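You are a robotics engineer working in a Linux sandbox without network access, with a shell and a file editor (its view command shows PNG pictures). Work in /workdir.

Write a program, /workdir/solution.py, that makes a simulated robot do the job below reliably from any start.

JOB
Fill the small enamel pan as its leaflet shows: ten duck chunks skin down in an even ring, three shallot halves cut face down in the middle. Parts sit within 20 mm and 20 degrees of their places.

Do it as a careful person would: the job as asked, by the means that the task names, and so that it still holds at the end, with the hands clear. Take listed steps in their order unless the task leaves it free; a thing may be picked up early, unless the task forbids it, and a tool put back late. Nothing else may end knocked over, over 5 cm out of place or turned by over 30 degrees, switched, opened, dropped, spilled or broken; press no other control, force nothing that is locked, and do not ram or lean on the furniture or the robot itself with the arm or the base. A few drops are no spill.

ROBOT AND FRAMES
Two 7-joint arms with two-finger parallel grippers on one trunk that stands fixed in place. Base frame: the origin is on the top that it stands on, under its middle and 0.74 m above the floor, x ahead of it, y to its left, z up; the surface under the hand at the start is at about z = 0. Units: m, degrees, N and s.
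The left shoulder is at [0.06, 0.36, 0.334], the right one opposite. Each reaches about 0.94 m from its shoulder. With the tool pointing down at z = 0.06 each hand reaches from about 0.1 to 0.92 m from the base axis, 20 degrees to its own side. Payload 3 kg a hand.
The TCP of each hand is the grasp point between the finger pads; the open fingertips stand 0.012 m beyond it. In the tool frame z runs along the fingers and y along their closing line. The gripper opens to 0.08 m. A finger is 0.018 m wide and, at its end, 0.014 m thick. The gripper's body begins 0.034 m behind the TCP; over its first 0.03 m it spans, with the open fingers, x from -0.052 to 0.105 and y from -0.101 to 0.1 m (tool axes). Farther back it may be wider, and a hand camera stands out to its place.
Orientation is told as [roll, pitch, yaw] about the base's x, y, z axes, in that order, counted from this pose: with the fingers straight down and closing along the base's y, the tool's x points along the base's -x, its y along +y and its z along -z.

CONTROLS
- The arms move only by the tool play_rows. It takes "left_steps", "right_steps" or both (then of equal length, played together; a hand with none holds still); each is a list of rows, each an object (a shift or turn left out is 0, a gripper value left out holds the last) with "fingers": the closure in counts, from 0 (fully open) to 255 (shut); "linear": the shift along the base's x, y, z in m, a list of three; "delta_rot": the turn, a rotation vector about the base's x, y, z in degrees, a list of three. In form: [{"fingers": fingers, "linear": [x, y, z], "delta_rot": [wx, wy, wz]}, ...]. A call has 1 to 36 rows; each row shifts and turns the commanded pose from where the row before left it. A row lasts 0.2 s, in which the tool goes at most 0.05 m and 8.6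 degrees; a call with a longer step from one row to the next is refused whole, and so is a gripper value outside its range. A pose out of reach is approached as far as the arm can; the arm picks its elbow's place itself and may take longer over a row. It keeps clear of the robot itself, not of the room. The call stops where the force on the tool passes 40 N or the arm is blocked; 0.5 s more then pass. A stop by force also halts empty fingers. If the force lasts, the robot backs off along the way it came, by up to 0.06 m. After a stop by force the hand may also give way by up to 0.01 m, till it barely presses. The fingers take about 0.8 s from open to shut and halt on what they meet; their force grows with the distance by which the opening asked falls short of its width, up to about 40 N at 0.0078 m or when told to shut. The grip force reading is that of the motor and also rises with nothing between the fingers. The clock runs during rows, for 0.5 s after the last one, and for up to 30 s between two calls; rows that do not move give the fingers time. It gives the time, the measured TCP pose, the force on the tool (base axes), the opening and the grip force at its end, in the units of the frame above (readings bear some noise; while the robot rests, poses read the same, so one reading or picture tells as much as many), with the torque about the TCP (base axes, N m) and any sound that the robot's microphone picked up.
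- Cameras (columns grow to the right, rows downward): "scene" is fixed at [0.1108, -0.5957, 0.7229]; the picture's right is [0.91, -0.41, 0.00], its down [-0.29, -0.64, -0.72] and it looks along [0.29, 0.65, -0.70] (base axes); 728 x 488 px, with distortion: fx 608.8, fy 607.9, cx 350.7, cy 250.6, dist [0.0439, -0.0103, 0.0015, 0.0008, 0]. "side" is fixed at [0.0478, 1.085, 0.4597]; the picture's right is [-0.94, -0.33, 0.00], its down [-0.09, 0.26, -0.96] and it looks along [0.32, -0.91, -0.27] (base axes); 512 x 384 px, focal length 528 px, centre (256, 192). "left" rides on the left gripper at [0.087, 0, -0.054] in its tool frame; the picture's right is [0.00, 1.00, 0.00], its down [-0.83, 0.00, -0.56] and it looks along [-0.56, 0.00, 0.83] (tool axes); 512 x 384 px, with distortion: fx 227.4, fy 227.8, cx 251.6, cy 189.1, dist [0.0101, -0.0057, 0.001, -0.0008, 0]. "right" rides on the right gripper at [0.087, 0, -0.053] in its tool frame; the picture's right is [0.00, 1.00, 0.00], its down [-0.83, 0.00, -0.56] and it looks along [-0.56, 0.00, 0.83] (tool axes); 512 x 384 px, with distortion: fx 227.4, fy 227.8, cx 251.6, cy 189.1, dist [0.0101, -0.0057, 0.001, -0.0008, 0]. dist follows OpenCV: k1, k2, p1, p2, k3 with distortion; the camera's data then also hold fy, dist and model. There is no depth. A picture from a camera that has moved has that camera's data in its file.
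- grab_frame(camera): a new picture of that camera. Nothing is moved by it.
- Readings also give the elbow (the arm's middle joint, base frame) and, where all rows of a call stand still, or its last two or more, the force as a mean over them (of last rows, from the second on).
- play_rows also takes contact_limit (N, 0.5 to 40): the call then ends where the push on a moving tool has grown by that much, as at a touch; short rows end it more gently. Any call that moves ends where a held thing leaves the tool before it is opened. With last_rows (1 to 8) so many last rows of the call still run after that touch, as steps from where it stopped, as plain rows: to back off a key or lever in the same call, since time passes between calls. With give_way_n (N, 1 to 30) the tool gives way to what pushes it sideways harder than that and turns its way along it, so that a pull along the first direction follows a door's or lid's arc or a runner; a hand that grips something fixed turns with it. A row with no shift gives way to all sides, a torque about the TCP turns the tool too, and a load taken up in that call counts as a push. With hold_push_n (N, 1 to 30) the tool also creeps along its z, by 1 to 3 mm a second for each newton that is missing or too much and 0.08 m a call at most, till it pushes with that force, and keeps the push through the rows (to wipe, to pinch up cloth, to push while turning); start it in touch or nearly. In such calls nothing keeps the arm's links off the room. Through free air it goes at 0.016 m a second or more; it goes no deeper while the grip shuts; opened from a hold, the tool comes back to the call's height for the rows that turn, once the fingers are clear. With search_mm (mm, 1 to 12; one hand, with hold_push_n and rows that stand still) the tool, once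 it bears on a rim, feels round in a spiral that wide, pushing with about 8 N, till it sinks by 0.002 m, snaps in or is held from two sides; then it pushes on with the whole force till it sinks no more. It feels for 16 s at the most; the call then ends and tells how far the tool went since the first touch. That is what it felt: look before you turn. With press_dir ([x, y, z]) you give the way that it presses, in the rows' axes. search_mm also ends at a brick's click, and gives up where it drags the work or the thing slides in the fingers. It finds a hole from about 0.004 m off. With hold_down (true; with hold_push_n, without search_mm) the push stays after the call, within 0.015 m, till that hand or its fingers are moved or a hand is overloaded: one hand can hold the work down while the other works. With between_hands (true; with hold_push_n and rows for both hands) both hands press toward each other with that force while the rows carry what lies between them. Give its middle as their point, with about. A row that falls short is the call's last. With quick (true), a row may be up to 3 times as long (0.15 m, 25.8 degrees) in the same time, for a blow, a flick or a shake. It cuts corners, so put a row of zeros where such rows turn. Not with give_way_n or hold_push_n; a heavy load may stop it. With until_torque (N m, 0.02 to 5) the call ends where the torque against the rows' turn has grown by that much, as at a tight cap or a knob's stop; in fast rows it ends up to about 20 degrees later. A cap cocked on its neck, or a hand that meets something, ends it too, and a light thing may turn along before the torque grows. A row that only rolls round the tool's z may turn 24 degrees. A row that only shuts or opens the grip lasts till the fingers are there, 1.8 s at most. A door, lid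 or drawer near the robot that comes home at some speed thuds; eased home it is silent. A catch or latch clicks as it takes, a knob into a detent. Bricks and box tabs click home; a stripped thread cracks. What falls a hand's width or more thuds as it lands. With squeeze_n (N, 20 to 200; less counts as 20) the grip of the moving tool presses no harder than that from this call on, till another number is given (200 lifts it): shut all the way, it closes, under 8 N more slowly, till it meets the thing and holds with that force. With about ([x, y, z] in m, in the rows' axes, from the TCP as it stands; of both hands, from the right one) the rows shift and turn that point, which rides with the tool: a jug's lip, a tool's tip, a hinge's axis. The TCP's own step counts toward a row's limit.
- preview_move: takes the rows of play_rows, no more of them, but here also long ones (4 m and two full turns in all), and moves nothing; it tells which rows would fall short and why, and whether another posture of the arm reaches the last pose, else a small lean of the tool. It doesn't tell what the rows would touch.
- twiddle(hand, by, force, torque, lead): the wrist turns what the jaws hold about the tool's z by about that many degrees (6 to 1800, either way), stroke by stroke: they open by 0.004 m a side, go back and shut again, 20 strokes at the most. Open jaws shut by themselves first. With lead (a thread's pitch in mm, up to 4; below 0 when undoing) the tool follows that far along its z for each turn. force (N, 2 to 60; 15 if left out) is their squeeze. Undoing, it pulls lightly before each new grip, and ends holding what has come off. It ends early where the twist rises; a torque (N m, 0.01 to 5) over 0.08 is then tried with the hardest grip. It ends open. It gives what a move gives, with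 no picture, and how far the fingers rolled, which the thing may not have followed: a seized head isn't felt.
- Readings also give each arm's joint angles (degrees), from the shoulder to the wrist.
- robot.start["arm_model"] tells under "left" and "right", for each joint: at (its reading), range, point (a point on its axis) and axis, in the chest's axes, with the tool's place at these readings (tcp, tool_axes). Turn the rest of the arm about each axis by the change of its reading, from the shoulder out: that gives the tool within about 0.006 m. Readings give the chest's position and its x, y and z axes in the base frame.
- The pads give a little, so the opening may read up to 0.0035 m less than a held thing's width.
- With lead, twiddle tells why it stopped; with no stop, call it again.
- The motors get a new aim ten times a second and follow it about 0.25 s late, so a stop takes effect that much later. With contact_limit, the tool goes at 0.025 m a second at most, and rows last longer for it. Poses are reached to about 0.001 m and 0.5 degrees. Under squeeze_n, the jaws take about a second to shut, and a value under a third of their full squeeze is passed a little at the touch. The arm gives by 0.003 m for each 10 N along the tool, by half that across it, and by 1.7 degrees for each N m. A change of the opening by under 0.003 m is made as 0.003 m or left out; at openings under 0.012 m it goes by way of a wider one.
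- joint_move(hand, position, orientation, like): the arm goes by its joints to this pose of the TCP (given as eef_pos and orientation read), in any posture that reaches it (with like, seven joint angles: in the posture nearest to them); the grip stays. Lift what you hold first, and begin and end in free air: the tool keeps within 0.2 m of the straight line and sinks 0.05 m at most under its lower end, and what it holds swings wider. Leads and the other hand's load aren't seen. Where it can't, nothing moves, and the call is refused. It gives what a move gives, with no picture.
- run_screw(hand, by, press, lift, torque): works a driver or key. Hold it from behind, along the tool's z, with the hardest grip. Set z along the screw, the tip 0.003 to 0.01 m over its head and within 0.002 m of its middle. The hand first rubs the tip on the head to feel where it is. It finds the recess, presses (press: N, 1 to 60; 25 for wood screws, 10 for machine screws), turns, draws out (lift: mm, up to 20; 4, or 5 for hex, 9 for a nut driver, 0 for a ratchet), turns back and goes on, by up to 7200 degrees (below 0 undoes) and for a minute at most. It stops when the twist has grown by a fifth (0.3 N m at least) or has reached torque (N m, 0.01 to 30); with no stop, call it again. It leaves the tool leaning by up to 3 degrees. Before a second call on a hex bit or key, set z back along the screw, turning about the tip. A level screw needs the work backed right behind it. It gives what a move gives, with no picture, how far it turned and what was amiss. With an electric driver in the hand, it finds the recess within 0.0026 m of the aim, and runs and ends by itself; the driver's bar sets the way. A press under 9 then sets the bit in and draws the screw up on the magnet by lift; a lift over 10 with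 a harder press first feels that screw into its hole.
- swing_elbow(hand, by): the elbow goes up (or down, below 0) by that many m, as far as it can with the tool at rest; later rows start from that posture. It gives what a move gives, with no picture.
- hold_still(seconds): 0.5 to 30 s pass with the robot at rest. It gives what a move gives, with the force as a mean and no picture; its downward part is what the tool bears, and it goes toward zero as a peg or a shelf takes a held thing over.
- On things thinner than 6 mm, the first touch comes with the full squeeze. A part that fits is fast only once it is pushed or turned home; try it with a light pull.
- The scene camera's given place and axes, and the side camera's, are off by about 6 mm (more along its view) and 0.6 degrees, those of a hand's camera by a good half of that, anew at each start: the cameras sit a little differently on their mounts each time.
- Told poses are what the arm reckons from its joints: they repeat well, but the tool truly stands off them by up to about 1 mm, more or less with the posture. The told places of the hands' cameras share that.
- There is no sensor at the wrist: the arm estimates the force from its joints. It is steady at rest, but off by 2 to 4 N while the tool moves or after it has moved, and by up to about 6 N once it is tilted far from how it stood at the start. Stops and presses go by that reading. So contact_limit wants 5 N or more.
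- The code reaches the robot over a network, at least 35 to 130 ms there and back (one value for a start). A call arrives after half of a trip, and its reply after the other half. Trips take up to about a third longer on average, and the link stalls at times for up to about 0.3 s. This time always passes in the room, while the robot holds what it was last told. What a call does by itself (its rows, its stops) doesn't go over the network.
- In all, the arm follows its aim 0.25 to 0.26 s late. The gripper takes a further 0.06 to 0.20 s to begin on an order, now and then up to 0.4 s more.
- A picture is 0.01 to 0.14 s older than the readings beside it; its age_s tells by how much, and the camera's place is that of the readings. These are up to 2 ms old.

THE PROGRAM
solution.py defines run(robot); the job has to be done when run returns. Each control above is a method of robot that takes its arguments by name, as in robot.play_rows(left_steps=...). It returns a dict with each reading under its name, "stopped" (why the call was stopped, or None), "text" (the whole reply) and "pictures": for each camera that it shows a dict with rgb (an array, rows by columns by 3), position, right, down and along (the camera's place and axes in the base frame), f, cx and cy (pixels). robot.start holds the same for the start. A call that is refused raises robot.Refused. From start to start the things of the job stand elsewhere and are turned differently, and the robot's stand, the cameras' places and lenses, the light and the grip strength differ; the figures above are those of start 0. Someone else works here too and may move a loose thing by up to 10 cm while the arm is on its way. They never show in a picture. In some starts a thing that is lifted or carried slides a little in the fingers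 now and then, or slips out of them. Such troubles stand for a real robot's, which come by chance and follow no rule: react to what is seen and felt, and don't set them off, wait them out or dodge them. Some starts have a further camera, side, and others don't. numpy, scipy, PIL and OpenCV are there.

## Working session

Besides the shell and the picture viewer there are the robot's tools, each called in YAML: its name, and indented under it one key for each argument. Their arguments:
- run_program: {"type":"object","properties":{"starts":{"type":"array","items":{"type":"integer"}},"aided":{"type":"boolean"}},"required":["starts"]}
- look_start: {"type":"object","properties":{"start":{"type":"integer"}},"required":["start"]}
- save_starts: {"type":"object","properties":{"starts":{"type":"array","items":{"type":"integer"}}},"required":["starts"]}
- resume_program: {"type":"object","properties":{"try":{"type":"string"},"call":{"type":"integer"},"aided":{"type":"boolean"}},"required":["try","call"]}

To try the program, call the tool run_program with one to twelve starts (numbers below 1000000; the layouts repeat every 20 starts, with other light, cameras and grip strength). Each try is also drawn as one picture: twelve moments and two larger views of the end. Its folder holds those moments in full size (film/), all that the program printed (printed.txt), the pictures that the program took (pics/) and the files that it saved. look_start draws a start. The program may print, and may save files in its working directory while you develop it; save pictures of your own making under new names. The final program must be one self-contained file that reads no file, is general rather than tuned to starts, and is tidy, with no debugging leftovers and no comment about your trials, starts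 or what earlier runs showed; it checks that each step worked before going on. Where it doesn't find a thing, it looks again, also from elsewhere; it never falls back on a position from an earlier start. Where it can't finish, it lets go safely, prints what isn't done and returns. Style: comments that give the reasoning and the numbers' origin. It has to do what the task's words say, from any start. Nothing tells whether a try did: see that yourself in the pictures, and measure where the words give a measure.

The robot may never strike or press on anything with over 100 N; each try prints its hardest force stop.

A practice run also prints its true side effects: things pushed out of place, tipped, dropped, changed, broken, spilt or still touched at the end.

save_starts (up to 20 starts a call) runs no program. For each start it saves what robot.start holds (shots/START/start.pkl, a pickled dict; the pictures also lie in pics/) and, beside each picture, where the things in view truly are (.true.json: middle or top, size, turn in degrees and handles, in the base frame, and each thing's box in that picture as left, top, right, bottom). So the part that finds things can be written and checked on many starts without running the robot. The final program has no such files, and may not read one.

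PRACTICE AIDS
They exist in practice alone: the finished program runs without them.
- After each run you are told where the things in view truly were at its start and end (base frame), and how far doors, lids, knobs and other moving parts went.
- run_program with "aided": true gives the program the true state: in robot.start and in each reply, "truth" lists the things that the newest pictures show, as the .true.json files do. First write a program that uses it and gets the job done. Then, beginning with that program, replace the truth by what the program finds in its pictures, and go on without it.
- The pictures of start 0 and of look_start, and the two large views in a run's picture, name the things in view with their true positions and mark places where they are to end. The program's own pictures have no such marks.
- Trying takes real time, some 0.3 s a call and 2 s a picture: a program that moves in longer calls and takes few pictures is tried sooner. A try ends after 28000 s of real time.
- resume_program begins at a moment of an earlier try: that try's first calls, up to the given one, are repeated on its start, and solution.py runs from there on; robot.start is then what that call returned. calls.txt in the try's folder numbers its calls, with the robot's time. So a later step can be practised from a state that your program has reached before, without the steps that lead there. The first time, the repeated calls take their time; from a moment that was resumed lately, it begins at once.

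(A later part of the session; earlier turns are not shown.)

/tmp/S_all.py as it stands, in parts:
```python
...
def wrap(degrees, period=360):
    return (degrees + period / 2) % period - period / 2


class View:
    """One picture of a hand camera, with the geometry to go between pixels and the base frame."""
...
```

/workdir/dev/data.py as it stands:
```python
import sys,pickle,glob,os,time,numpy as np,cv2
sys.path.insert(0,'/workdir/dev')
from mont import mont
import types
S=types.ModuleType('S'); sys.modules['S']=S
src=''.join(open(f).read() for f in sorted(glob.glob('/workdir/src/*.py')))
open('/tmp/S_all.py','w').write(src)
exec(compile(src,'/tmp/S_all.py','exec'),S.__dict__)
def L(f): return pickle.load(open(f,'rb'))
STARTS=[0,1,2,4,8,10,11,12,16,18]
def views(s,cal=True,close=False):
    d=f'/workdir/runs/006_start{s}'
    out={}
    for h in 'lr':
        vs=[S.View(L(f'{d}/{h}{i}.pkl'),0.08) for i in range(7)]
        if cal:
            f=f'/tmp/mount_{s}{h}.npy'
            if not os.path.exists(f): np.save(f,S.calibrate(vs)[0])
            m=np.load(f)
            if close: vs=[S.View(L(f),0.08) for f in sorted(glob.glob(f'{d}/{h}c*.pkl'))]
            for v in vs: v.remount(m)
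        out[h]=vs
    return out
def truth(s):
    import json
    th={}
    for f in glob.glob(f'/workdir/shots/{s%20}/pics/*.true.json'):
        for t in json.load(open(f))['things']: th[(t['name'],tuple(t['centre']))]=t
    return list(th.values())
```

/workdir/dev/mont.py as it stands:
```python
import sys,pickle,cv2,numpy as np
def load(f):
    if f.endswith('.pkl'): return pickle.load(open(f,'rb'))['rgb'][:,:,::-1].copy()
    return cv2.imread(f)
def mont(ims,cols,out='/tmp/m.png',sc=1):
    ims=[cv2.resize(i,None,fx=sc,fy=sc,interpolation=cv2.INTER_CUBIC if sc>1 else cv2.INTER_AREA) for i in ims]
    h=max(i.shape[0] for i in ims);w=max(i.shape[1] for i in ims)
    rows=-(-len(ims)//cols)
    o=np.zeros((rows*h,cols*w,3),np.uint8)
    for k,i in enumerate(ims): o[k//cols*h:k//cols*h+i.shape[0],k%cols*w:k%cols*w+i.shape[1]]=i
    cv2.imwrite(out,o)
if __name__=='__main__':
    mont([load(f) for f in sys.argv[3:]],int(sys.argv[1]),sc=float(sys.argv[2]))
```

View /tmp/m.png

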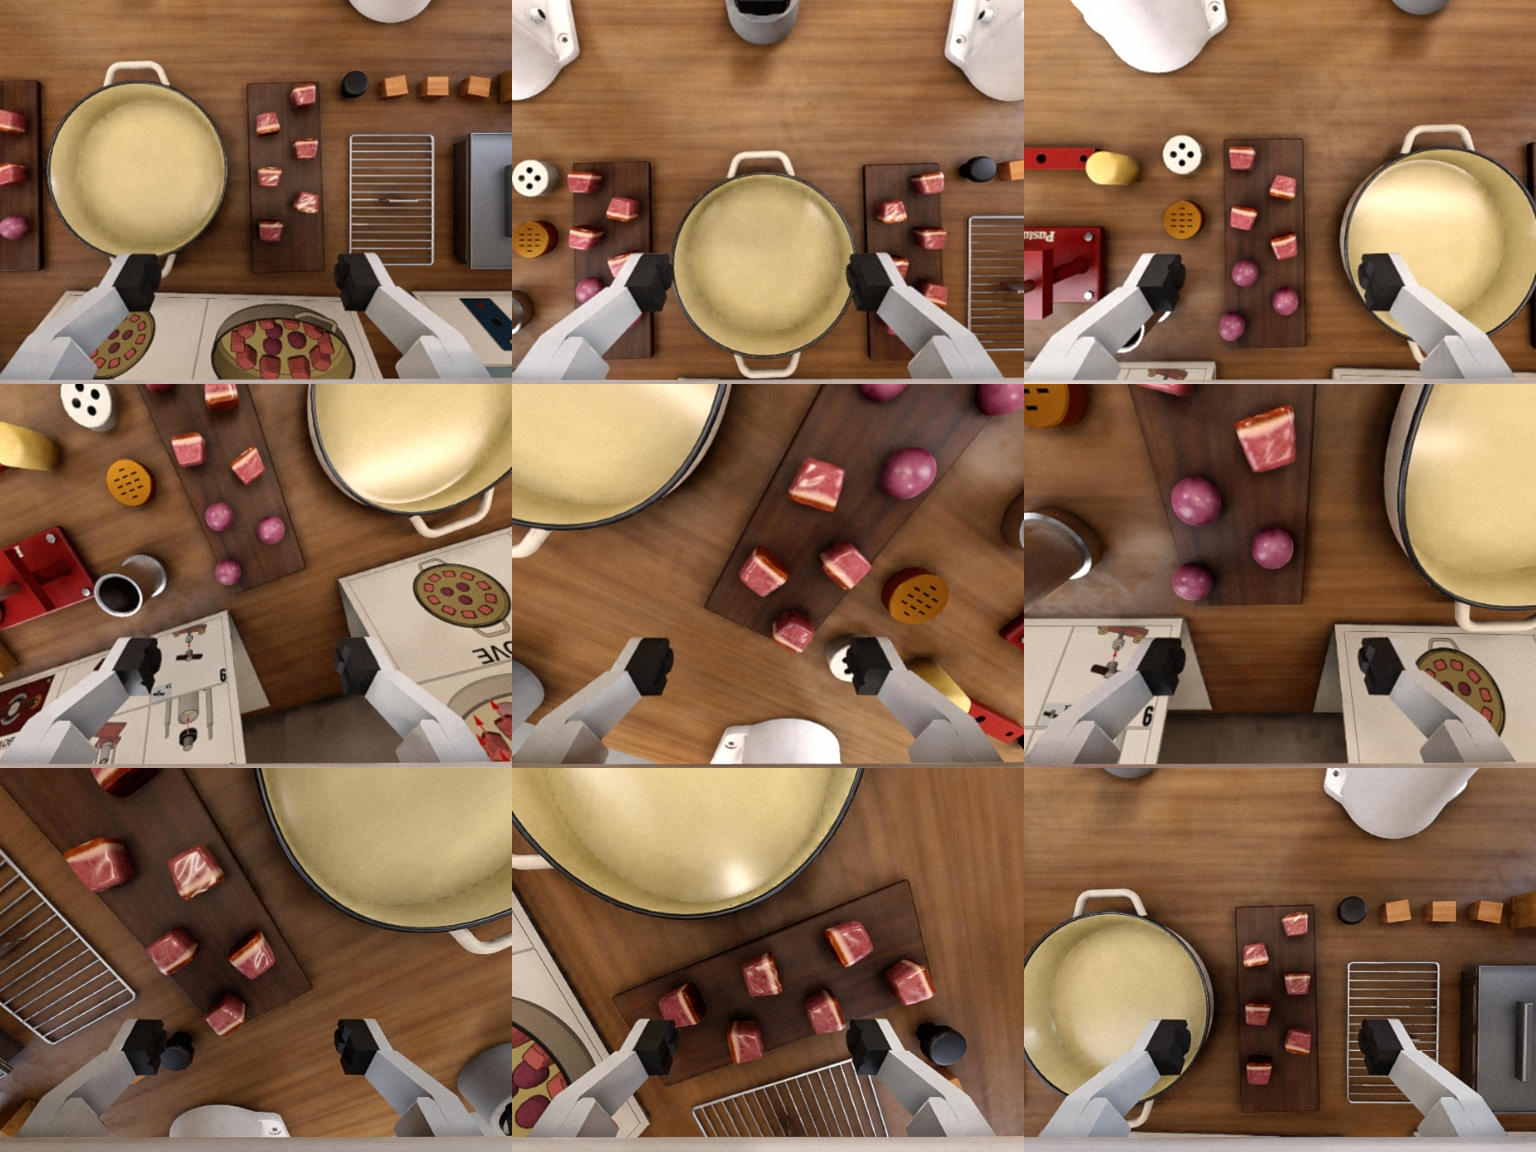

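View /workdir/start0/pics/000_scene.png

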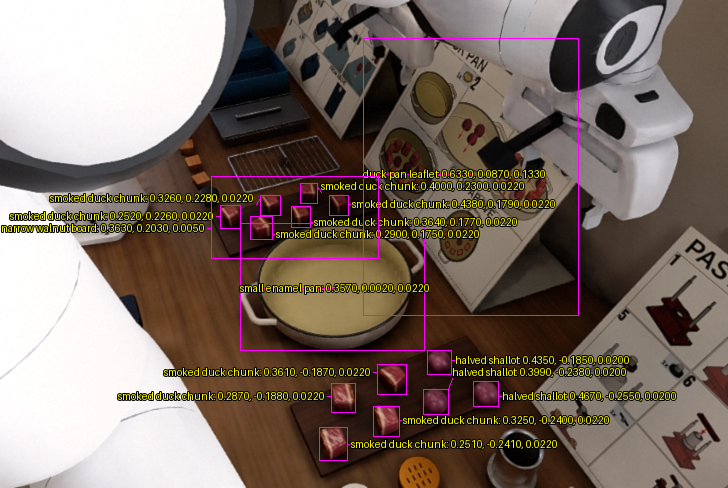

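```bash
cd /workdir && python3 -c "
import pickle,numpy as np,json
s=pickle.load(open('shots/0/start.pkl','rb'))
print([k for k in s])
m=s['arm_model']
for h in ('left','right'):
    print(h,json.dumps(m[h]))
for i in range(20):
    s=pickle.load(open(f'shots/{i}/start.pkl','rb'))
    print(i,s['chest position'],np.round(s['left_eef_pos'],3),s['left_orientation'],np.round(s['right_eef_pos'],3),s['right_orientation'],s['arm_model']['left']['joints'][0]['point'] if 'joints' in s['arm_model']['left'] else '')
"; head -40 runs/006_start1/printed.txt | cut -c1-220
```

```text
['stopped', 'text', 't', 'left_eef_pos', 'left_orientation', 'left_ft_force', 'left_ft_torque', 'left_width', 'left_finger_force', 'left_joint angles', 'left_elbow', 'right_eef_pos', 'right_orientation', 'right_ft_force', 'right_ft_torque', 'right_width', 'right_finger_force', 'right_joint angles', 'right_elbow', 'chest position', 'chest axes', 'pictures', 'arm_model']
left {"at": [10.96, -0.47, 4.63, 131.89, 0.05, 48.59, 15.58], "range": [[-164.0, 164.0], [-99.0, 99.0], [-164.0, 164.0], [6.0, 174.0], [-164.0, 164.0], [-33.0, 179.0], [-209.0, 119.0]], "point": [[0.06, 0.36, 0.0], [0.06, 0.36, 0.0], [0.0574, 0.3605, 0.316], [0.1369, 0.3383, 0.3167], [0.4669, 0.2464, 0.1245], [0.4669, 0.2464, 0.1245], [0.5516, 0.2228, 0.0175]], "axis": [[0.0, 0.0, -1.0], [0.1901, 0.9818, 0.0], [0.0081, -0.0016, -1.0], [0.2688, 0.9632, 0.0007], [-0.7224, 0.2012, 0.6615], [0.2682, 0.9634, 0.0], [0.0001, 0.0, 1.0]], "slides": [false, false, false, false, false, false, false], "tcp": [0.5516, 0.2228, -0.0825], "tool_axes": [[-1.0, -0.0003, 0.0001], [-0.0003, 1.0, 0.0], [-0.0001, 0.0, -1.0]]}
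right {"at": [11.49, -9.44, 5.23, 131.18, 1.14, 58.26, 16.11], "range": [[-164.0, 164.0], [-99.0, 99.0], [-164.0, 164.0], [6.0, 174.0], [-164.0, 164.0], [-33.0, 179.0], [-209.0, 119.0]], "point": [[0.06, -0.36, 0.0], [0.06, -0.36, 0.0], [0.0092, -0.3703, 0.3118], [0.0871, -0.3468, 0.3252], [0.4421, -0.2427, 0.1932], [0.4421, -0.2427, 0.1932], [0.5265, -0.2182, 0.0861]], "axis": [[0.0, 0.0, 1.0], [-0.1992, 0.98, 0.0], [-0.1608, -0.0327, 0.9864], [-0.2865, 0.958, -0.015], [0.8168, 0.236, -0.5265], [-0.2764, 0.961, 0.002], [-0.0011, 0.0018, -1.0]], "slides": [false, false, false, false, false, false, false], "tcp": [0.5264, -0.218, -0.0139], "tool_axes": [[-1.0, 0.0011, 0.0011], [0.0011, 1.0, 0.0018], [-0.0011, 0.0018, -1.0]]}
0 [-0.0, 0.0, 0.3339] [0.552 0.223 0.251] [0.0, 0.0, 0.0] [ 0.527 -0.218  0.32 ] [0.1, 0.1, 0.0] 
1 [0.0, -0.0, 0.3339] [0.536 0.212 0.337] [0.0, 0.1, 0.0] [ 0.63  -0.231  0.327] [0.0, 0.0, -0.1] 
2 [-0.0, 0.0001, 0.3341] [0.481 0.469 0.283] [0.0, 0.0, 0.0] [ 0.556 -0.071  0.321] [0.0, 0.0, 0.0] 
3 [0.0001, 0.0, 0.334] [0.518 0.243 0.272] [0.0, 0.0, 0.0] [ 0.614 -0.306  0.265] [0.0, 0.0, 0.0] 
4 [-0.0001, -0.0, 0.334] [0.599 0.299 0.26 ] [0.0, 0.0, 0.1] [ 0.477 -0.232  0.275] [0.0, 0.1, 0.0] 
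5 [0.0, -0.0001, 0.334] [0.557 0.374 0.262] [0.0, 0.1, 0.0] [ 0.522 -0.054  0.32 ] [0.0, 0.0, 0.0] 
6 [0.0001, -0.0001, 0.3339] [0.503 0.245 0.268] [0.0, 0.0, 0.1] [ 0.604 -0.336  0.33 ] [0.0, 0.0, 0.0] 
7 [0.0001, 0.0002, 0.334] [0.605 0.285 0.263] [0.0, 0.0, 0.0] [ 0.62  -0.22   0.258] [0.0, 0.1, -0.1] 
8 [-0.0, 0.0, 0.3341] [0.566 0.369 0.323] [0.0, 0.0, 0.0] [ 0.619 -0.119  0.28 ] [0.0, 0.0, 0.0] 
9 [-0.0001, 0.0001, 0.3339] [0.475 0.229 0.284] [0.0, 0.1, 0.0] [ 0.605 -0.226  0.331] [0.0, 0.0, 0.0] 
10 [-0.0, -0.0, 0.334] [0.488 0.462 0.283] [0.0, 0.0, 0.0] [ 0.535 -0.069  0.317] [0.0, 0.0, 0.0] 
11 [-0.0001, -0.0, 0.334] [0.5   0.273 0.295] [0.0, 0.0, 0.0] [ 0.493 -0.23   0.313] [0.0, 0.0, 0.0] 
12 [-0.0, -0.0, 0.3341] [0.585 0.15  0.249] [0.1, 0.1, 0.0] [ 0.516 -0.307  0.328] [0.0, 0.0, 0.0] 
13 [-0.0, -0.0001, 0.3341] [0.621 0.301 0.339] [0.0, 0.0, 0.0] [ 0.578 -0.226  0.335] [0.0, 0.1, 0.0] 
14 [0.0001, -0.0, 0.3341] [0.59  0.372 0.333] [0.0, 0.0, 0.0] [ 0.482 -0.052  0.243] [0.0, -0.1, 0.0] 
15 [0.0001, 0.0001, 0.3341] [0.527 0.248 0.252] [0.0, 0.0, 0.0] [ 0.617 -0.264  0.339] [0.1, -0.1, 0.2] 
16 [0.0001, -0.0002, 0.3339] [0.547 0.368 0.327] [0.1, 0.0, 0.0] [ 0.661 -0.114  0.298] [0.1, 0.1, -0.1] 
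17 [-0.0001, 0.0001, 0.3339] [0.54  0.408 0.314] [0.0, 0.0, 0.0] [ 0.603 -0.026  0.335] [0.0, 0.0, 0.0] 
18 [-0.0001, 0.0001, 0.3339] [0.623 0.251 0.292] [0.0, 0.0, 0.0] [ 0.489 -0.237  0.291] [0.0, 0.0, 0.0] 
19 [-0.0, -0.0001, 0.334] [0.615 0.247 0.284] [0.0, 0.0, 0.0] [ 0.551 -0.179  0.346] [0.0, 0.0, 0.0] 
right -> [ 0.36 -0.58  0.42] -30 0 | [0.3596, -0.5811, 0.4197] [0.1, 0.3, -29.8] [-0.1, -0.1, -3.0] 0.0801 [-14.4, -35.7, -17.7, 137.9, -10.4, 77.0, 3.3] None
left -> [0.42 0.15 0.25] 0 34 | [0.4196, 0.1494, 0.2495] [0.1, 33.7, 0.1] [-2.2, 1.6, -0.8] 0.0801 [16.0, 2.2, 8.3, 127.0, 13.0, 82.3, 19.1] None
left -> [0.3  0.   0.24] 0 34 | [0.3, 0.0005, 0.2404] [-0.1, 34.1, 0.0] [-1.0, 0.5, -1.0] 0.0801 [27.0, 1.0, 19.5, 131.1, 24.7, 74.3, 34.1] None
left -> [ 0.44 -0.05  0.22] 0 20 | [0.4395, -0.05, 0.2192] [0.3, 20.2, -0.1] [-2.2, 1.2, -0.2] 0.0801 [27.7, 18.1, 16.6, 111.0, 9.3, 66.8, 39.3] None
left -> [ 0.33 -0.2   0.22] 0 34 | [0.3299, -0.1994, 0.2201] [-0.2, 34.0, 0.0] [0.5, 1.9, -0.5] 0.0801 [36.9, 32.2, 23.5, 93.3, 17.0, 75.6, 52.0] None
left -> [ 0.45 -0.22  0.22] -20 15 | [0.4516, -0.2193, 0.2196] [-0.3, 15.0, -20.4] [-1.5, -0.3, -0.4] 0.0801 [41.2, 43.0, 18.4, 71.7, -3.6, 78.9, 36.9] None
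left -> [ 0.36 -0.22  0.2 ] -90 30 | [0.3587, -0.2213, 0.2002] [0.5, 29.7, -89.5] [-0.6, 2.2, -0.8] 0.0801 [51.7, 47.7, 23.4, 67.4, -26.1, 97.2, -13.7] None
left -> [ 0.27 -0.15  0.24] -150 25 | [0.2693, -0.1497, 0.2393] [0.1, 25.1, -150.4] [-1.9, -0.9, -1.0] 0.0801 [40.0, 12.8, 36.0, 119.0, -36.1, 63.1, -54.3] None
left -> [ 0.286 -0.174  0.12 ] -150 10 | [0.2856, -0.1744, 0.1204] [-0.3, 10.4, -149.6] [-1.8, 1.0, -1.0] 0.0801 [37.2, 28.9, 32.9, 117.3, -36.7, 45.9, -54.8] None
left -> [ 0.36  -0.174  0.12 ] -70 20 | [0.361, -0.1739, 0.1201] [0.0, 19.7, -70.1] [-1.0, 0.9, -1.1] 0.0801 [44.1, 39.1, 20.7, 93.9, -16.4, 69.8, 1.2] None
left -> [ 0.422 -0.25   0.12 ] 0 0 | [0.4218, -0.251, 0.1202] [0.1, 0.3, 0.1] [-2.8, 1.0, -0.7] 0.0801 [53.0, 43.1, 7.8, 87.0, -6.6, 50.6, 63.1] None
left -> [0.36 0.58 0.42] 30 0 | [0.3599, 0.5806, 0.4198] [0.0, 0.2, 30.1] [-1.3, -0.3, -1.0] 0.0801 [4.5, -41.0, -31.7, 137.3, -20.5, 80.1, 13.4] None
right -> [ 0.42 -0.15  0.25] 0 34 | [0.4207, -0.1506, 0.25] [-0.2, 33.7, -0.3] [0.7, 1.6, -2.4] 0.0801 [12.9, 2.3, 11.2, 126.9, 12.9, 82.4, 19.2] None
right -> [ 0.3  -0.    0.24] 0 34 | [0.3009, 0.0004, 0.2402] [0.2, 34.1, 0.2] [0.0, 0.7, -1.0] 0.0801 [24.1, 1.3, 22.3, 130.8, 24.5, 74.3, 34.1] None
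right -> [0.44 0.05 0.22] 0 20 | [0.4402, 0.0497, 0.2201] [-0.1, 20.0, -0.2] [-0.9, 1.6, -2.0] 0.0801 [25.1, 18.0, 19.3, 111.2, 8.7, 66.4, 39.9] None
right -> [0.33 0.2  0.22] 0 34 | [0.3296, 0.2005, 0.2204] [0.0, 33.9, 0.1] [2.0, 0.6, -0.3] 0.0801 [35.2, 33.0, 25.7, 92.8, 15.5, 75.7, 52.9] None
right -> [0.45 0.22 0.22] 20 15 | [0.4504, 0.221, 0.2193] [-0.1, 15.2, 20.3] [-1.6, 0.2, -0.7] 0.0801 [40.2, 43.8, 20.3, 71.0, -5.1, 79.6, 37.8] None
right -> [0.36 0.22 0.2 ] 90 30 | [0.3604, 0.2202, 0.2007] [0.3, 29.8, 90.2] [2.6, 0.2, -0.9] 0.0801 [50.5, 48.3, 25.2, 66.9, -27.0, 97.9, -14.0] None
right -> [0.27 0.15 0.24] 150 25 | [0.2698, 0.1494, 0.24] [-0.4, 25.1, 149.7] [1.2, -0.1, -0.1] 0.0801 [37.9, 13.1, 38.2, 119.0, -36.5, 63.4, -53.4] None
right -> [0.275 0.176 0.12 ] 150 10 | [0.2751, 0.1754, 0.1198] [0.3, 9.8, 149.8] [0.0, 0.2, -1.8] 0.0801 [35.8, 29.2, 35.2, 117.8, -37.6, 46.0, -53.6] None
right -> [0.349 0.178 0.12 ] 70 20 | [0.3487, 0.1782, 0.12] [0.0, 20.0, 70.0] [0.2, 0.1, -0.6] 0.0801 [43.6, 39.4, 22.6, 94.1, -17.2, 70.2, 2.9] None
right -> [0.423 0.18  0.12 ] 0 0 | [0.4227, 0.18, 0.1206] [-0.1, 0.2, -0.2] [1.0, 0.8, -0.8] 0.0801 [47.3, 33.5, 9.5, 104.0, -7.5, 43.3, 60.9] None
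right -> [ 0.36 -0.58  0.42] -30 0 | [0.3594, -0.5803, 0.4196] [-0.2, -0.1, -30.0] [1.6, 0.0, -0.4] 0.0801 [1.0, -40.1, -29.1, 137.8, -18.8, 79.0, 11.6] None
```

```bash
cd /workdir && cat > /tmp/t.py <<'E'
import sys; sys.path.insert(0,'dev')
from data import *
for s in range(20):
    t=truth(s)
    g=lambda n:[u for u in t if n in u['name']]
    pan=g('enamel pan')[0]; lf=g('duck pan leaflet')[0]
    print(s,'pan',pan['centre'][:2],pan['yaw'],'leaf',lf['centre'][:2],lf['yaw'],'gap %.3f'%(lf['centre'][0]-0.096-pan['centre'][0]),'boards',[b['centre'][:2] for b in g('walnut board')],'sh',[b['centre'] for b in g('shallot')][-1])
names={}
for s in range(20):
    for u in truth(s): names.setdefault(u['name'],(u['size'],u['foot_top_z'],[]))[2].append(u['centre'][:2])
for n,(a,b,c) in names.items(): print(n,a,b,len(c),np.min(c,0),np.max(c,0))
E
python3 /tmp/t.py; python3 dev/mont.py 2 1 start0/pics/000_side.png runs/006_start1/l5.pkl runs/006_start16/l4.pkl runs/006_start8/l4.pkl
```

```text
0 pan [0.357, 0.002] -88.0 leaf [0.633, 0.087] -91.0 gap 0.180 boards [[0.363, 0.203]] sh [0.467, -0.255, 0.02]
1 pan [0.36, 0.007] -90.0 leaf [0.635, 0.014] -89.0 gap 0.179 boards [] sh [0.422, -0.293, 0.01]
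2 pan [0.316, 0.106] -90.0 leaf [0.633, 0.058] -92.0 gap 0.221 boards [] sh [0.391, -0.19, 0.01]Traceback (most recent call last):
  File "/tmp/t.py", line 6, in <module>
    pan=g('enamel pan')[0]; lf=g('duck pan leaflet')[0]
                               ~~~~~~~~~~~~~~~~~~~~~^^^
IndexError: list index out of range
```

View /tmp/m.png

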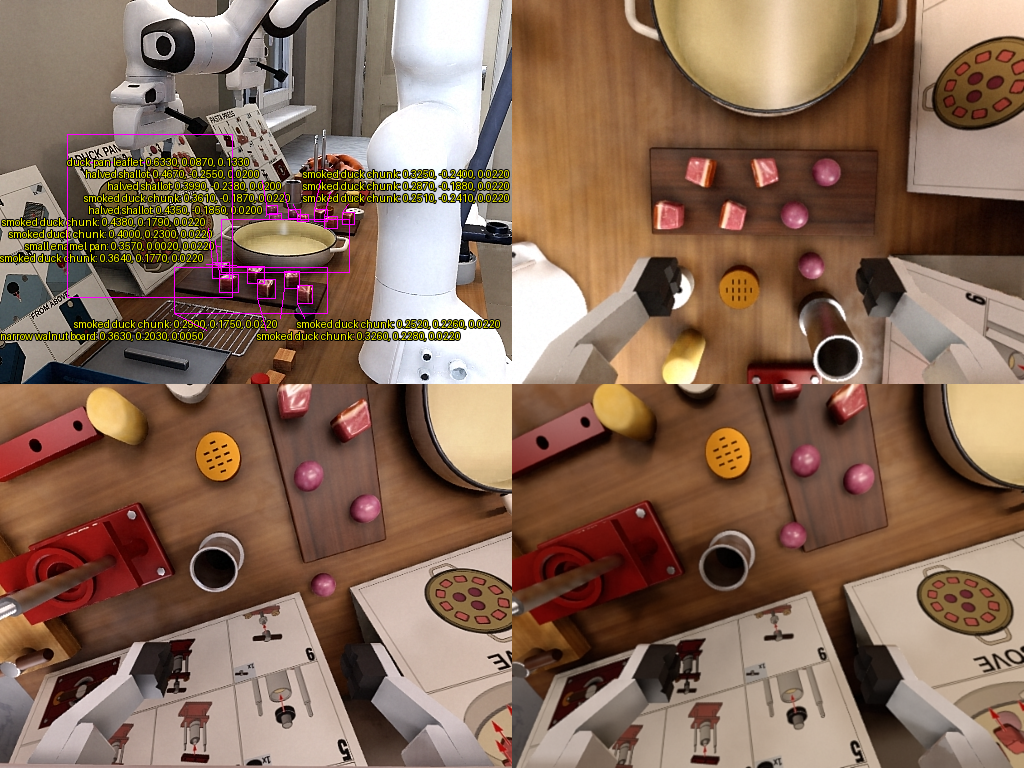

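```bash
cd /workdir && python3 - <<'E'
import sys; sys.path.insert(0,'dev')
from data import *
names={}
for s in STARTS:
    for f in glob.glob(f'runs/006_start{s}/[lr][0-9].pkl'):
        for u in L(f)['truth']: names.setdefault(u['name'],(u['size'],u['foot_top_z'],set()))[2].add(tuple(u['centre'][:2]))
for n,(a,b,c) in names.items(): c=list(c); print(n,a,b,len(c),np.min(c,0),np.max(c,0))
E
cat > /tmp/st.py <<'E'
import sys; sys.path.insert(0,'/workdir/dev')
from data import *
from scipy import ndimage
def prep(v,sc):
    K=np.array([[v.focal[0],0,v.middle[0]],[0,v.focal[1],v.middle[1]],[0,0,1]])
    rgb=cv2.undistort(v.rgb,K,v.dist); op=cv2.undistort(v.open,K,v.dist)
    g=np.log(rgb.astype(np.float32)+20)
    if sc!=1:
        g=cv2.resize(g,None,fx=sc,fy=sc,interpolation=cv2.INTER_AREA); op=cv2.resize(op,None,fx=sc,fy=sc,interpolation=cv2.INTER_NEAREST)
        K=np.array([[sc,0,(sc-1)/2],[0,sc,(sc-1)/2],[0,0,1]])@K
    g=cv2.GaussianBlur(g,(0,0),0.6)
    d=g-cv2.GaussianBlur(g,(0,0),2.5)
    d/=np.sqrt(cv2.GaussianBlur((d*d).sum(2),(0,0),2.5)+0.015**2)[...,None]
    op=cv2.erode(op,np.ones((5,5),np.uint8),borderValue=0)
    return K@v.axes.T,np.dstack([d*op[...,None],op.astype(np.float32)])
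def H(P,v,z): return P@np.array([[1,0,-v.place[0]],[0,1,-v.place[1]],[0,0,z-v.place[2]]])
def depth(vs,sc=0.5,nn=6):
    pr=[prep(v,sc) for v in vs]; out=[]
    for i,v in enumerate(vs):
        top=v.place[2]
        zs=top-1/np.linspace(1/(top+0.01),1/0.10,90)
        o=[j for j in np.argsort([np.linalg.norm(w.place-v.place) for w in vs]) if np.linalg.norm(vs[j].place-v.place)>0.04][:nn]
        P,im=pr[i]; sc_=[]
        for z in zs:
            Hi=np.linalg.inv(H(P,v,z)); acc=0;n=0
            for j in o:
                w=cv2.warpPerspective(pr[j][1],H(pr[j][0],vs[j],z)@Hi,im.shape[1::-1],flags=cv2.INTER_LINEAR|cv2.WARP_INVERSE_MAP)
                acc=acc+w
            pd=acc*im
            sc_.append(cv2.GaussianBlur(pd[...,0]+pd[...,1]+pd[...,2],(0,0),2.0)/(acc[...,3]+1.5))
        sc_=np.array(sc_); k=sc_.argmax(0); b=sc_.max(0)
        out.append((zs[k],b*im[...,3],P))
    return out
if __name__=='__main__':
    s=int(sys.argv[1]); V=views(s); vs=V['l']+V['r']
    t=time.time(); D=depth(vs); print(time.time()-t)
    ims=[]
    for i in (0,2,3,4,5,10):
        z,b,P=D[i]; c=cv2.applyColorMap(np.clip((z+0.01)/0.16*255,0,255).astype(np.uint8),cv2.COLORMAP_TURBO); c[b<0.15]=0
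        ims+=[vs[i].rgb[::2,::2,::-1].copy(),c]
    mont(ims,4,sc=1.5)
E
python3 /tmp/st.py 1
```

```text
small enamel pan [0.238, 0.296, 0.044] [0.0, 0.045] 10 [ 0.252 -0.051] [0.362 0.106]
smoked duck chunk [0.032, 0.024, 0.026] [0.01, 0.034] 96 [ 0.122 -0.276] [0.438 0.333]
halved shallot [0.033, 0.033, 0.02] [0.01, 0.03] 28 [ 0.269 -0.335] [ 0.524 -0.069]
narrow walnut board [0.108, 0.28, 0.01] [0.0, 0.01] 19 [ 0.232 -0.25 ] [0.363 0.304]
four-hole die [0.05, 0.05, 0.018] [0.0, 0.018] 3 [ 0.245 -0.37 ] [ 0.245 -0.22 ]
duck pan leaflet [0.42, 0.193, 0.265] [0.0, 0.265] 10 [ 0.578 -0.04 ] [0.635 0.102]
lid knob [0.036, 0.036, 0.028] [0.0, 0.028] 5 [0.183 0.248] [0.233 0.398]
slotted bronze die [0.05, 0.05, 0.018] [0.0, 0.018] 5 [ 0.28 -0.37] [ 0.33 -0.22]
press barrel [0.058, 0.058, 0.075] [0.0, 0.075] 5 [ 0.385 -0.41 ] [ 0.435 -0.26 ]
wire smoker grid [0.127, 0.197, 0.03] [0.0, 0.03] 3 [0.347 0.312] [0.397 0.362]
pasta press leaflet [0.42, 0.193, 0.265] [0.0, 0.265] 1 [ 0.569 -0.39 ] [ 0.569 -0.39 ]
5.523903131484985
```

View /tmp/m.png

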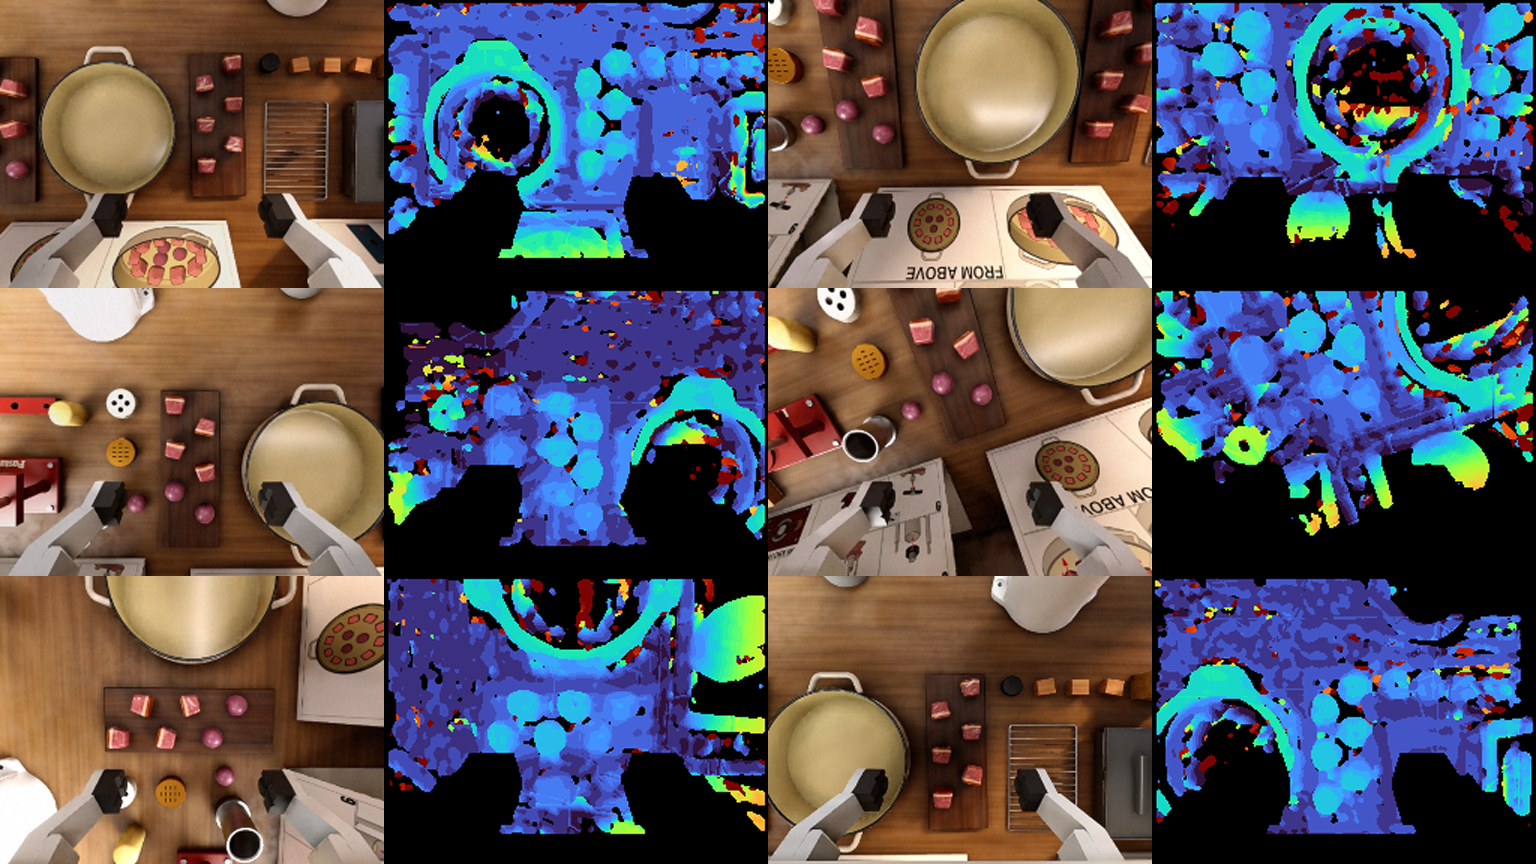

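```bash
cd /workdir && grep -h -i -A3 "preview" runs/00[345]_start0/printed.txt | cut -c1-700 | head -20; grep -h -i "stop\|touch" runs/00[345]_start0/printed.txt | cut -c1-500 | head; cat runs/005_start0/calls.txt | head -20 | cut -c1-200; python3 - <<'E'
import pickle
d=pickle.load(open('/workdir/runs/005_start0/o0.pkl','rb'))
print(d['rd'].get('text','')[:1500]); print({k:v for k,v in d.items() if k not in('rgb','rd','truth')})
E
```

```text
{'stopped': None, 't': 1.8, 'left_eef_pos': [0.3994, 0.2495, 0.2803], 'left_orientation': [0.0, -0.2, 0.0], 'left_ft_force': [1.3, 0.7, -0.1], 'left_ft_torque': [-0.14, 0.19, 0.03], 'left_width': 0.0801, 'left_finger_force': 0.1, 'left_joint angles': [12.8, -30.7, 5.3, 156.9, 3.3, 53.6, 15.4], 'left_elbow': [-0.0298, 0.3732, 0.648], 'right_eef_pos': [0.5266, -0.218, 0.32], 'right_orientation': [0.1, 0.1, 0.0], 'right_ft_force': [1.1, -0.7, -0.6], 'right_ft_torque': [0.11, 0.15, 0.07], 'right_wid
pic a0 ['stopped', 'text', 'taken', 'truth', 'pictures'] 0.54
pic a1 ['stopped', 'text', 'taken', 'truth', 'pictures'] 0.3
pic a2 ['stopped', 'text', 'taken', 'truth', 'pictures'] 0.29
pic a3 ['stopped', 'text', 'taken', 'truth', 'pictures'] 0.29
pic a4 ['stopped', 'text', 'taken', 'truth', 'pictures'] 0.49
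pic a5 ['stopped', 'text', 'taken', 'truth', 'pictures'] 0.34
pic a6 ['stopped', 'text', 'taken', 'truth', 'pictures'] 0.33
pic a7 ['stopped', 'text', 'taken', 'truth', 'pictures'] 0.53
pic a8 ['stopped', 'text', 'taken', 'truth', 'pictures'] 0.47
1 2.0 s play_rows
2 3.6 s play_rows
3 5.2 s play_rows
4 5.2 s grab_frame
5 7.1 s play_rows
6 8.7 s play_rows
7 8.7 s grab_frame
8 10.4 s play_rows
9 10.4 s grab_frame
10 12.4 s play_rows
11 13.5 s play_rows
12 13.6 s grab_frame
13 14.8 s play_rows
14 14.8 s grab_frame
15 15.8 s play_rows
16 15.8 s grab_frame
17 16.8 s play_rows
18 18.4 s play_rows
19 18.4 s grab_frame
20 19.6 s play_rows
t: 15.8
left_eef_pos: [0.1301, 0.0501, 0.0273]
left_orientation: [0.1, 50.0, 0.2]
left_ft_force: [1.5, -1.5, 1.4]
left_mean force: [0.71, -0.7, 1.42]
left_ft_torque: [-0.08, -0.09, -0.17]
left_width: 0.0463
left_finger_force: 0.2
left_joint angles: [12.4, 30.8, 41.4, 150.6, 30.2, 41.1, 26.2]
left_elbow: [0.2582, 0.2599, 0.5739]
right_eef_pos: [0.5265, -0.2183, 0.3201]
right_orientation: [0.1, 0.1, 0.0]
right_ft_force: [-1.2, -1.6, 1.5]
right_mean force: [-1.24, -1.64, 1.51]
right_ft_torque: [0.2, -0.15, 0.08]
right_width: 0.0801
right_finger_force: 0.0
right_joint angles: [11.5, -9.4, 5.2, 131.2, 1.1, 58.3, 16.1]
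right_elbow: [0.087, -0.3471, 0.6591]
left joints allow a turn about the tool's z of: [300.0, -100.0]
chest position: [-0.0, 0.0, 0.3339]
chest axes: [[1.0, 0.0, 0.0], [0.0, 1.0, 0.0], [0.0, 0.0, 1.0]]
{'position': array([0.1155, 0.0505, 0.1282]), 'right': array([-0.0016,  1.    ,  0.0022]), 'down': array([ 0.9623,  0.0021, -0.2721]), 'along': array([-0.2721,  0.0016, -0.9623]), 'f': 227.4, 'cx': 251.6, 'cy': 189.1, 'fy': 227.8, 'dist': array([ 0.0101, -0.0057,  0.001 , -0.0008,  0.    ]), 'model': 'radial', 'age_s': 0.117}
```

```bash
cd /workdir && cat > src/f_arm.py <<'E'


# A pose is [x, y, z, yaw, pitch]. The fingers close level, across the heading that yaw gives; a
# positive pitch leans the hand toward that heading, and at 34 degrees its camera looks straight down.
def tool_axes(poses):
    return Rotation.from_euler("ZY", poses[..., 3:], degrees=True).as_matrix() @ TOOL_DOWN


def raised(pose, z):
    return np.array([pose[0], pose[1], max(pose[2], z), pose[3], pose[4]])


def between(start, end, shift, angle):
    """Evenly spaced poses after start up to end, at most shift (m) and angle (degrees) apart."""
    count = max(np.linalg.norm((end - start)[:3]) / shift, np.linalg.norm((end - start)[3:]) / angle, 1)
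    return np.linspace(start, end, int(np.ceil(count)) + 1)[1:]


def unit(v):
    return v / np.linalg.norm(v, axis=-1, keepdims=True)


class Setback(Exception):
    """A step did not go as planned; the scene has to be looked at again."""


class Arm:
    def __init__(self, robot, name):
        self.robot, self.name = robot, name
        self.side = 1 if name == "left" else -1
        self.shoulder = np.add(robot.start["chest position"], robot.start["arm_model"][name]["point"][0])
        self.rest = np.array([0.36, 0.58 * self.side, 0.42, 30 * self.side, 0])  # high and well aside
        self.mount = np.zeros(6)
        self.read(robot.start)

    def read(self, reply):
        angles = reply[self.name + "_orientation"]
        self.axes = Rotation.from_euler("xyz", angles, degrees=True).as_matrix() @ TOOL_DOWN
        self.width = reply[self.name + "_width"]
        self.force = np.array(reply[self.name + "_ft_force"])
        # The joints tell which of the full turns the yaw is in, so that it is unwound the right way.
        j1, _, j3, _, j5, j6, j7 = reply[self.name + "_joint angles"]
        wound = self.side * (j7 - j1 - j3 + j5 * np.cos(np.radians(j6)))
        self.pose = np.array([*reply[self.name + "_eef_pos"], wound + wrap(angles[2] - wound), angles[1]])

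    def rows(self, path, shift, angle):
        """Rows along a path, with a still row at each corner, as the arm follows a quarter second late."""
        rows, pose, axes = [], self.pose, self.axes
        for corner in path:
            for step in between(pose, corner, shift, angle):
                turned = Rotation.from_matrix(tool_axes(step) @ axes.T).as_rotvec(degrees=True)
                rows.append({"linear": (step - pose)[:3].tolist(), "delta_rot": turned.tolist()})
                pose, axes = step, tool_axes(step)
            rows.append({"linear": [0.0, 0.0, 0.0]})
        return rows

    def play(self, rows, **options):
        """Plays rows, 36 to a call, and tells why they were stopped, or None."""
        for first in range(0, len(rows), 36):
            reply = self.robot.play_rows(**{self.name + "_steps": rows[first:first + 36]}, **options)
            self.read(reply)
            if reply["stopped"]:
                return reply["stopped"]
        return None

    def move(self, *path):
        stopped = self.play(self.rows(path, 0.035, 7))
        miss = self.pose - path[-1]
        if stopped or np.linalg.norm(miss[:3]) > 0.005 or np.linalg.norm(miss[3:]) > 3:
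            raise Setback(f"the {self.name} hand did not arrive ({stopped})")

    def reaches(self, path):
        rows = [row for row in self.rows(path, 0.2, 50) if "delta_rot" in row]
        try:
            return "every row is in reach" in self.robot.preview_move(**{self.name + "_steps": rows})["text"]
        except self.robot.Refused:
            return False

    def open(self, opening):
        self.play([{"fingers": int(round(255 * (1 - opening / 0.08)))}, {"linear": [0.0, 0.0, 0.0]}])

    def shut(self):
        """Grips with the least force that the jaws offer, and tells the width held."""
        self.play([{"fingers": 255}, {"linear": [0.0, 0.0, 0.0]}], squeeze_n=20)
        return self.width

    def look(self):
        return View(self.robot.grab_frame(camera=self.name)["pictures"][self.name], self.width, self.mount)
E
cat > dev/survey_probe.py <<'E'


import pickle
SURVEY = [(0.52, -0.10, 0.31, 0, 30), (0.52, 0.05, 0.31, 0, 30), (0.52, 0.20, 0.31, 0, 30), (0.48, 0.32, 0.31, -20, 30),
          (0.38, 0.31, 0.29, -60, 30), (0.26, 0.30, 0.28, -110, 30), (0.28, 0.16, 0.22, -150, 25), (0.36, 0.17, 0.20, -90, 30),
          (0.45, 0.17, 0.21, -20, 20), (0.45, 0.03, 0.21, 0, 34), (0.36, 0.03, 0.20, -30, 25), (0.24, 0.16, 0.21, 0, 34), (0.26, 0.02, 0.21, 0, 34)]
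def run(robot):
    arms = [Arm(robot, n) for n in ("left", "right")]
    for a in arms:
        a.move(raised(a.pose, 0.42), a.rest)
    for a in arms:
        path = [np.array([x, -a.side * y, z, a.side * yaw, p]) for x, y, z, yaw, p in SURVEY]
        a.move(raised(path[0], 0.42))
        for i, p in enumerate(path):
            a.move(p)
            o = robot.grab_frame(camera=a.name)
            pickle.dump(dict(o['pictures'][a.name], truth=o.get('truth')), open(f'{a.name[0]}{i}.pkl', 'wb'))
        a.move(raised(a.pose, 0.42), a.rest)
    import time; t=time.time()
    r = robot.preview_move(right_steps=a.rows([np.array([0.1,0.3,0.1,300,0])],0.3,80))
    open('prev.txt','w').write(str({k:v for k,v in r.items() if k!='pictures'})+str(time.time()-t))
E
cat src/*.py dev/survey_probe.py > solution.py
```

```text
(no output)
```

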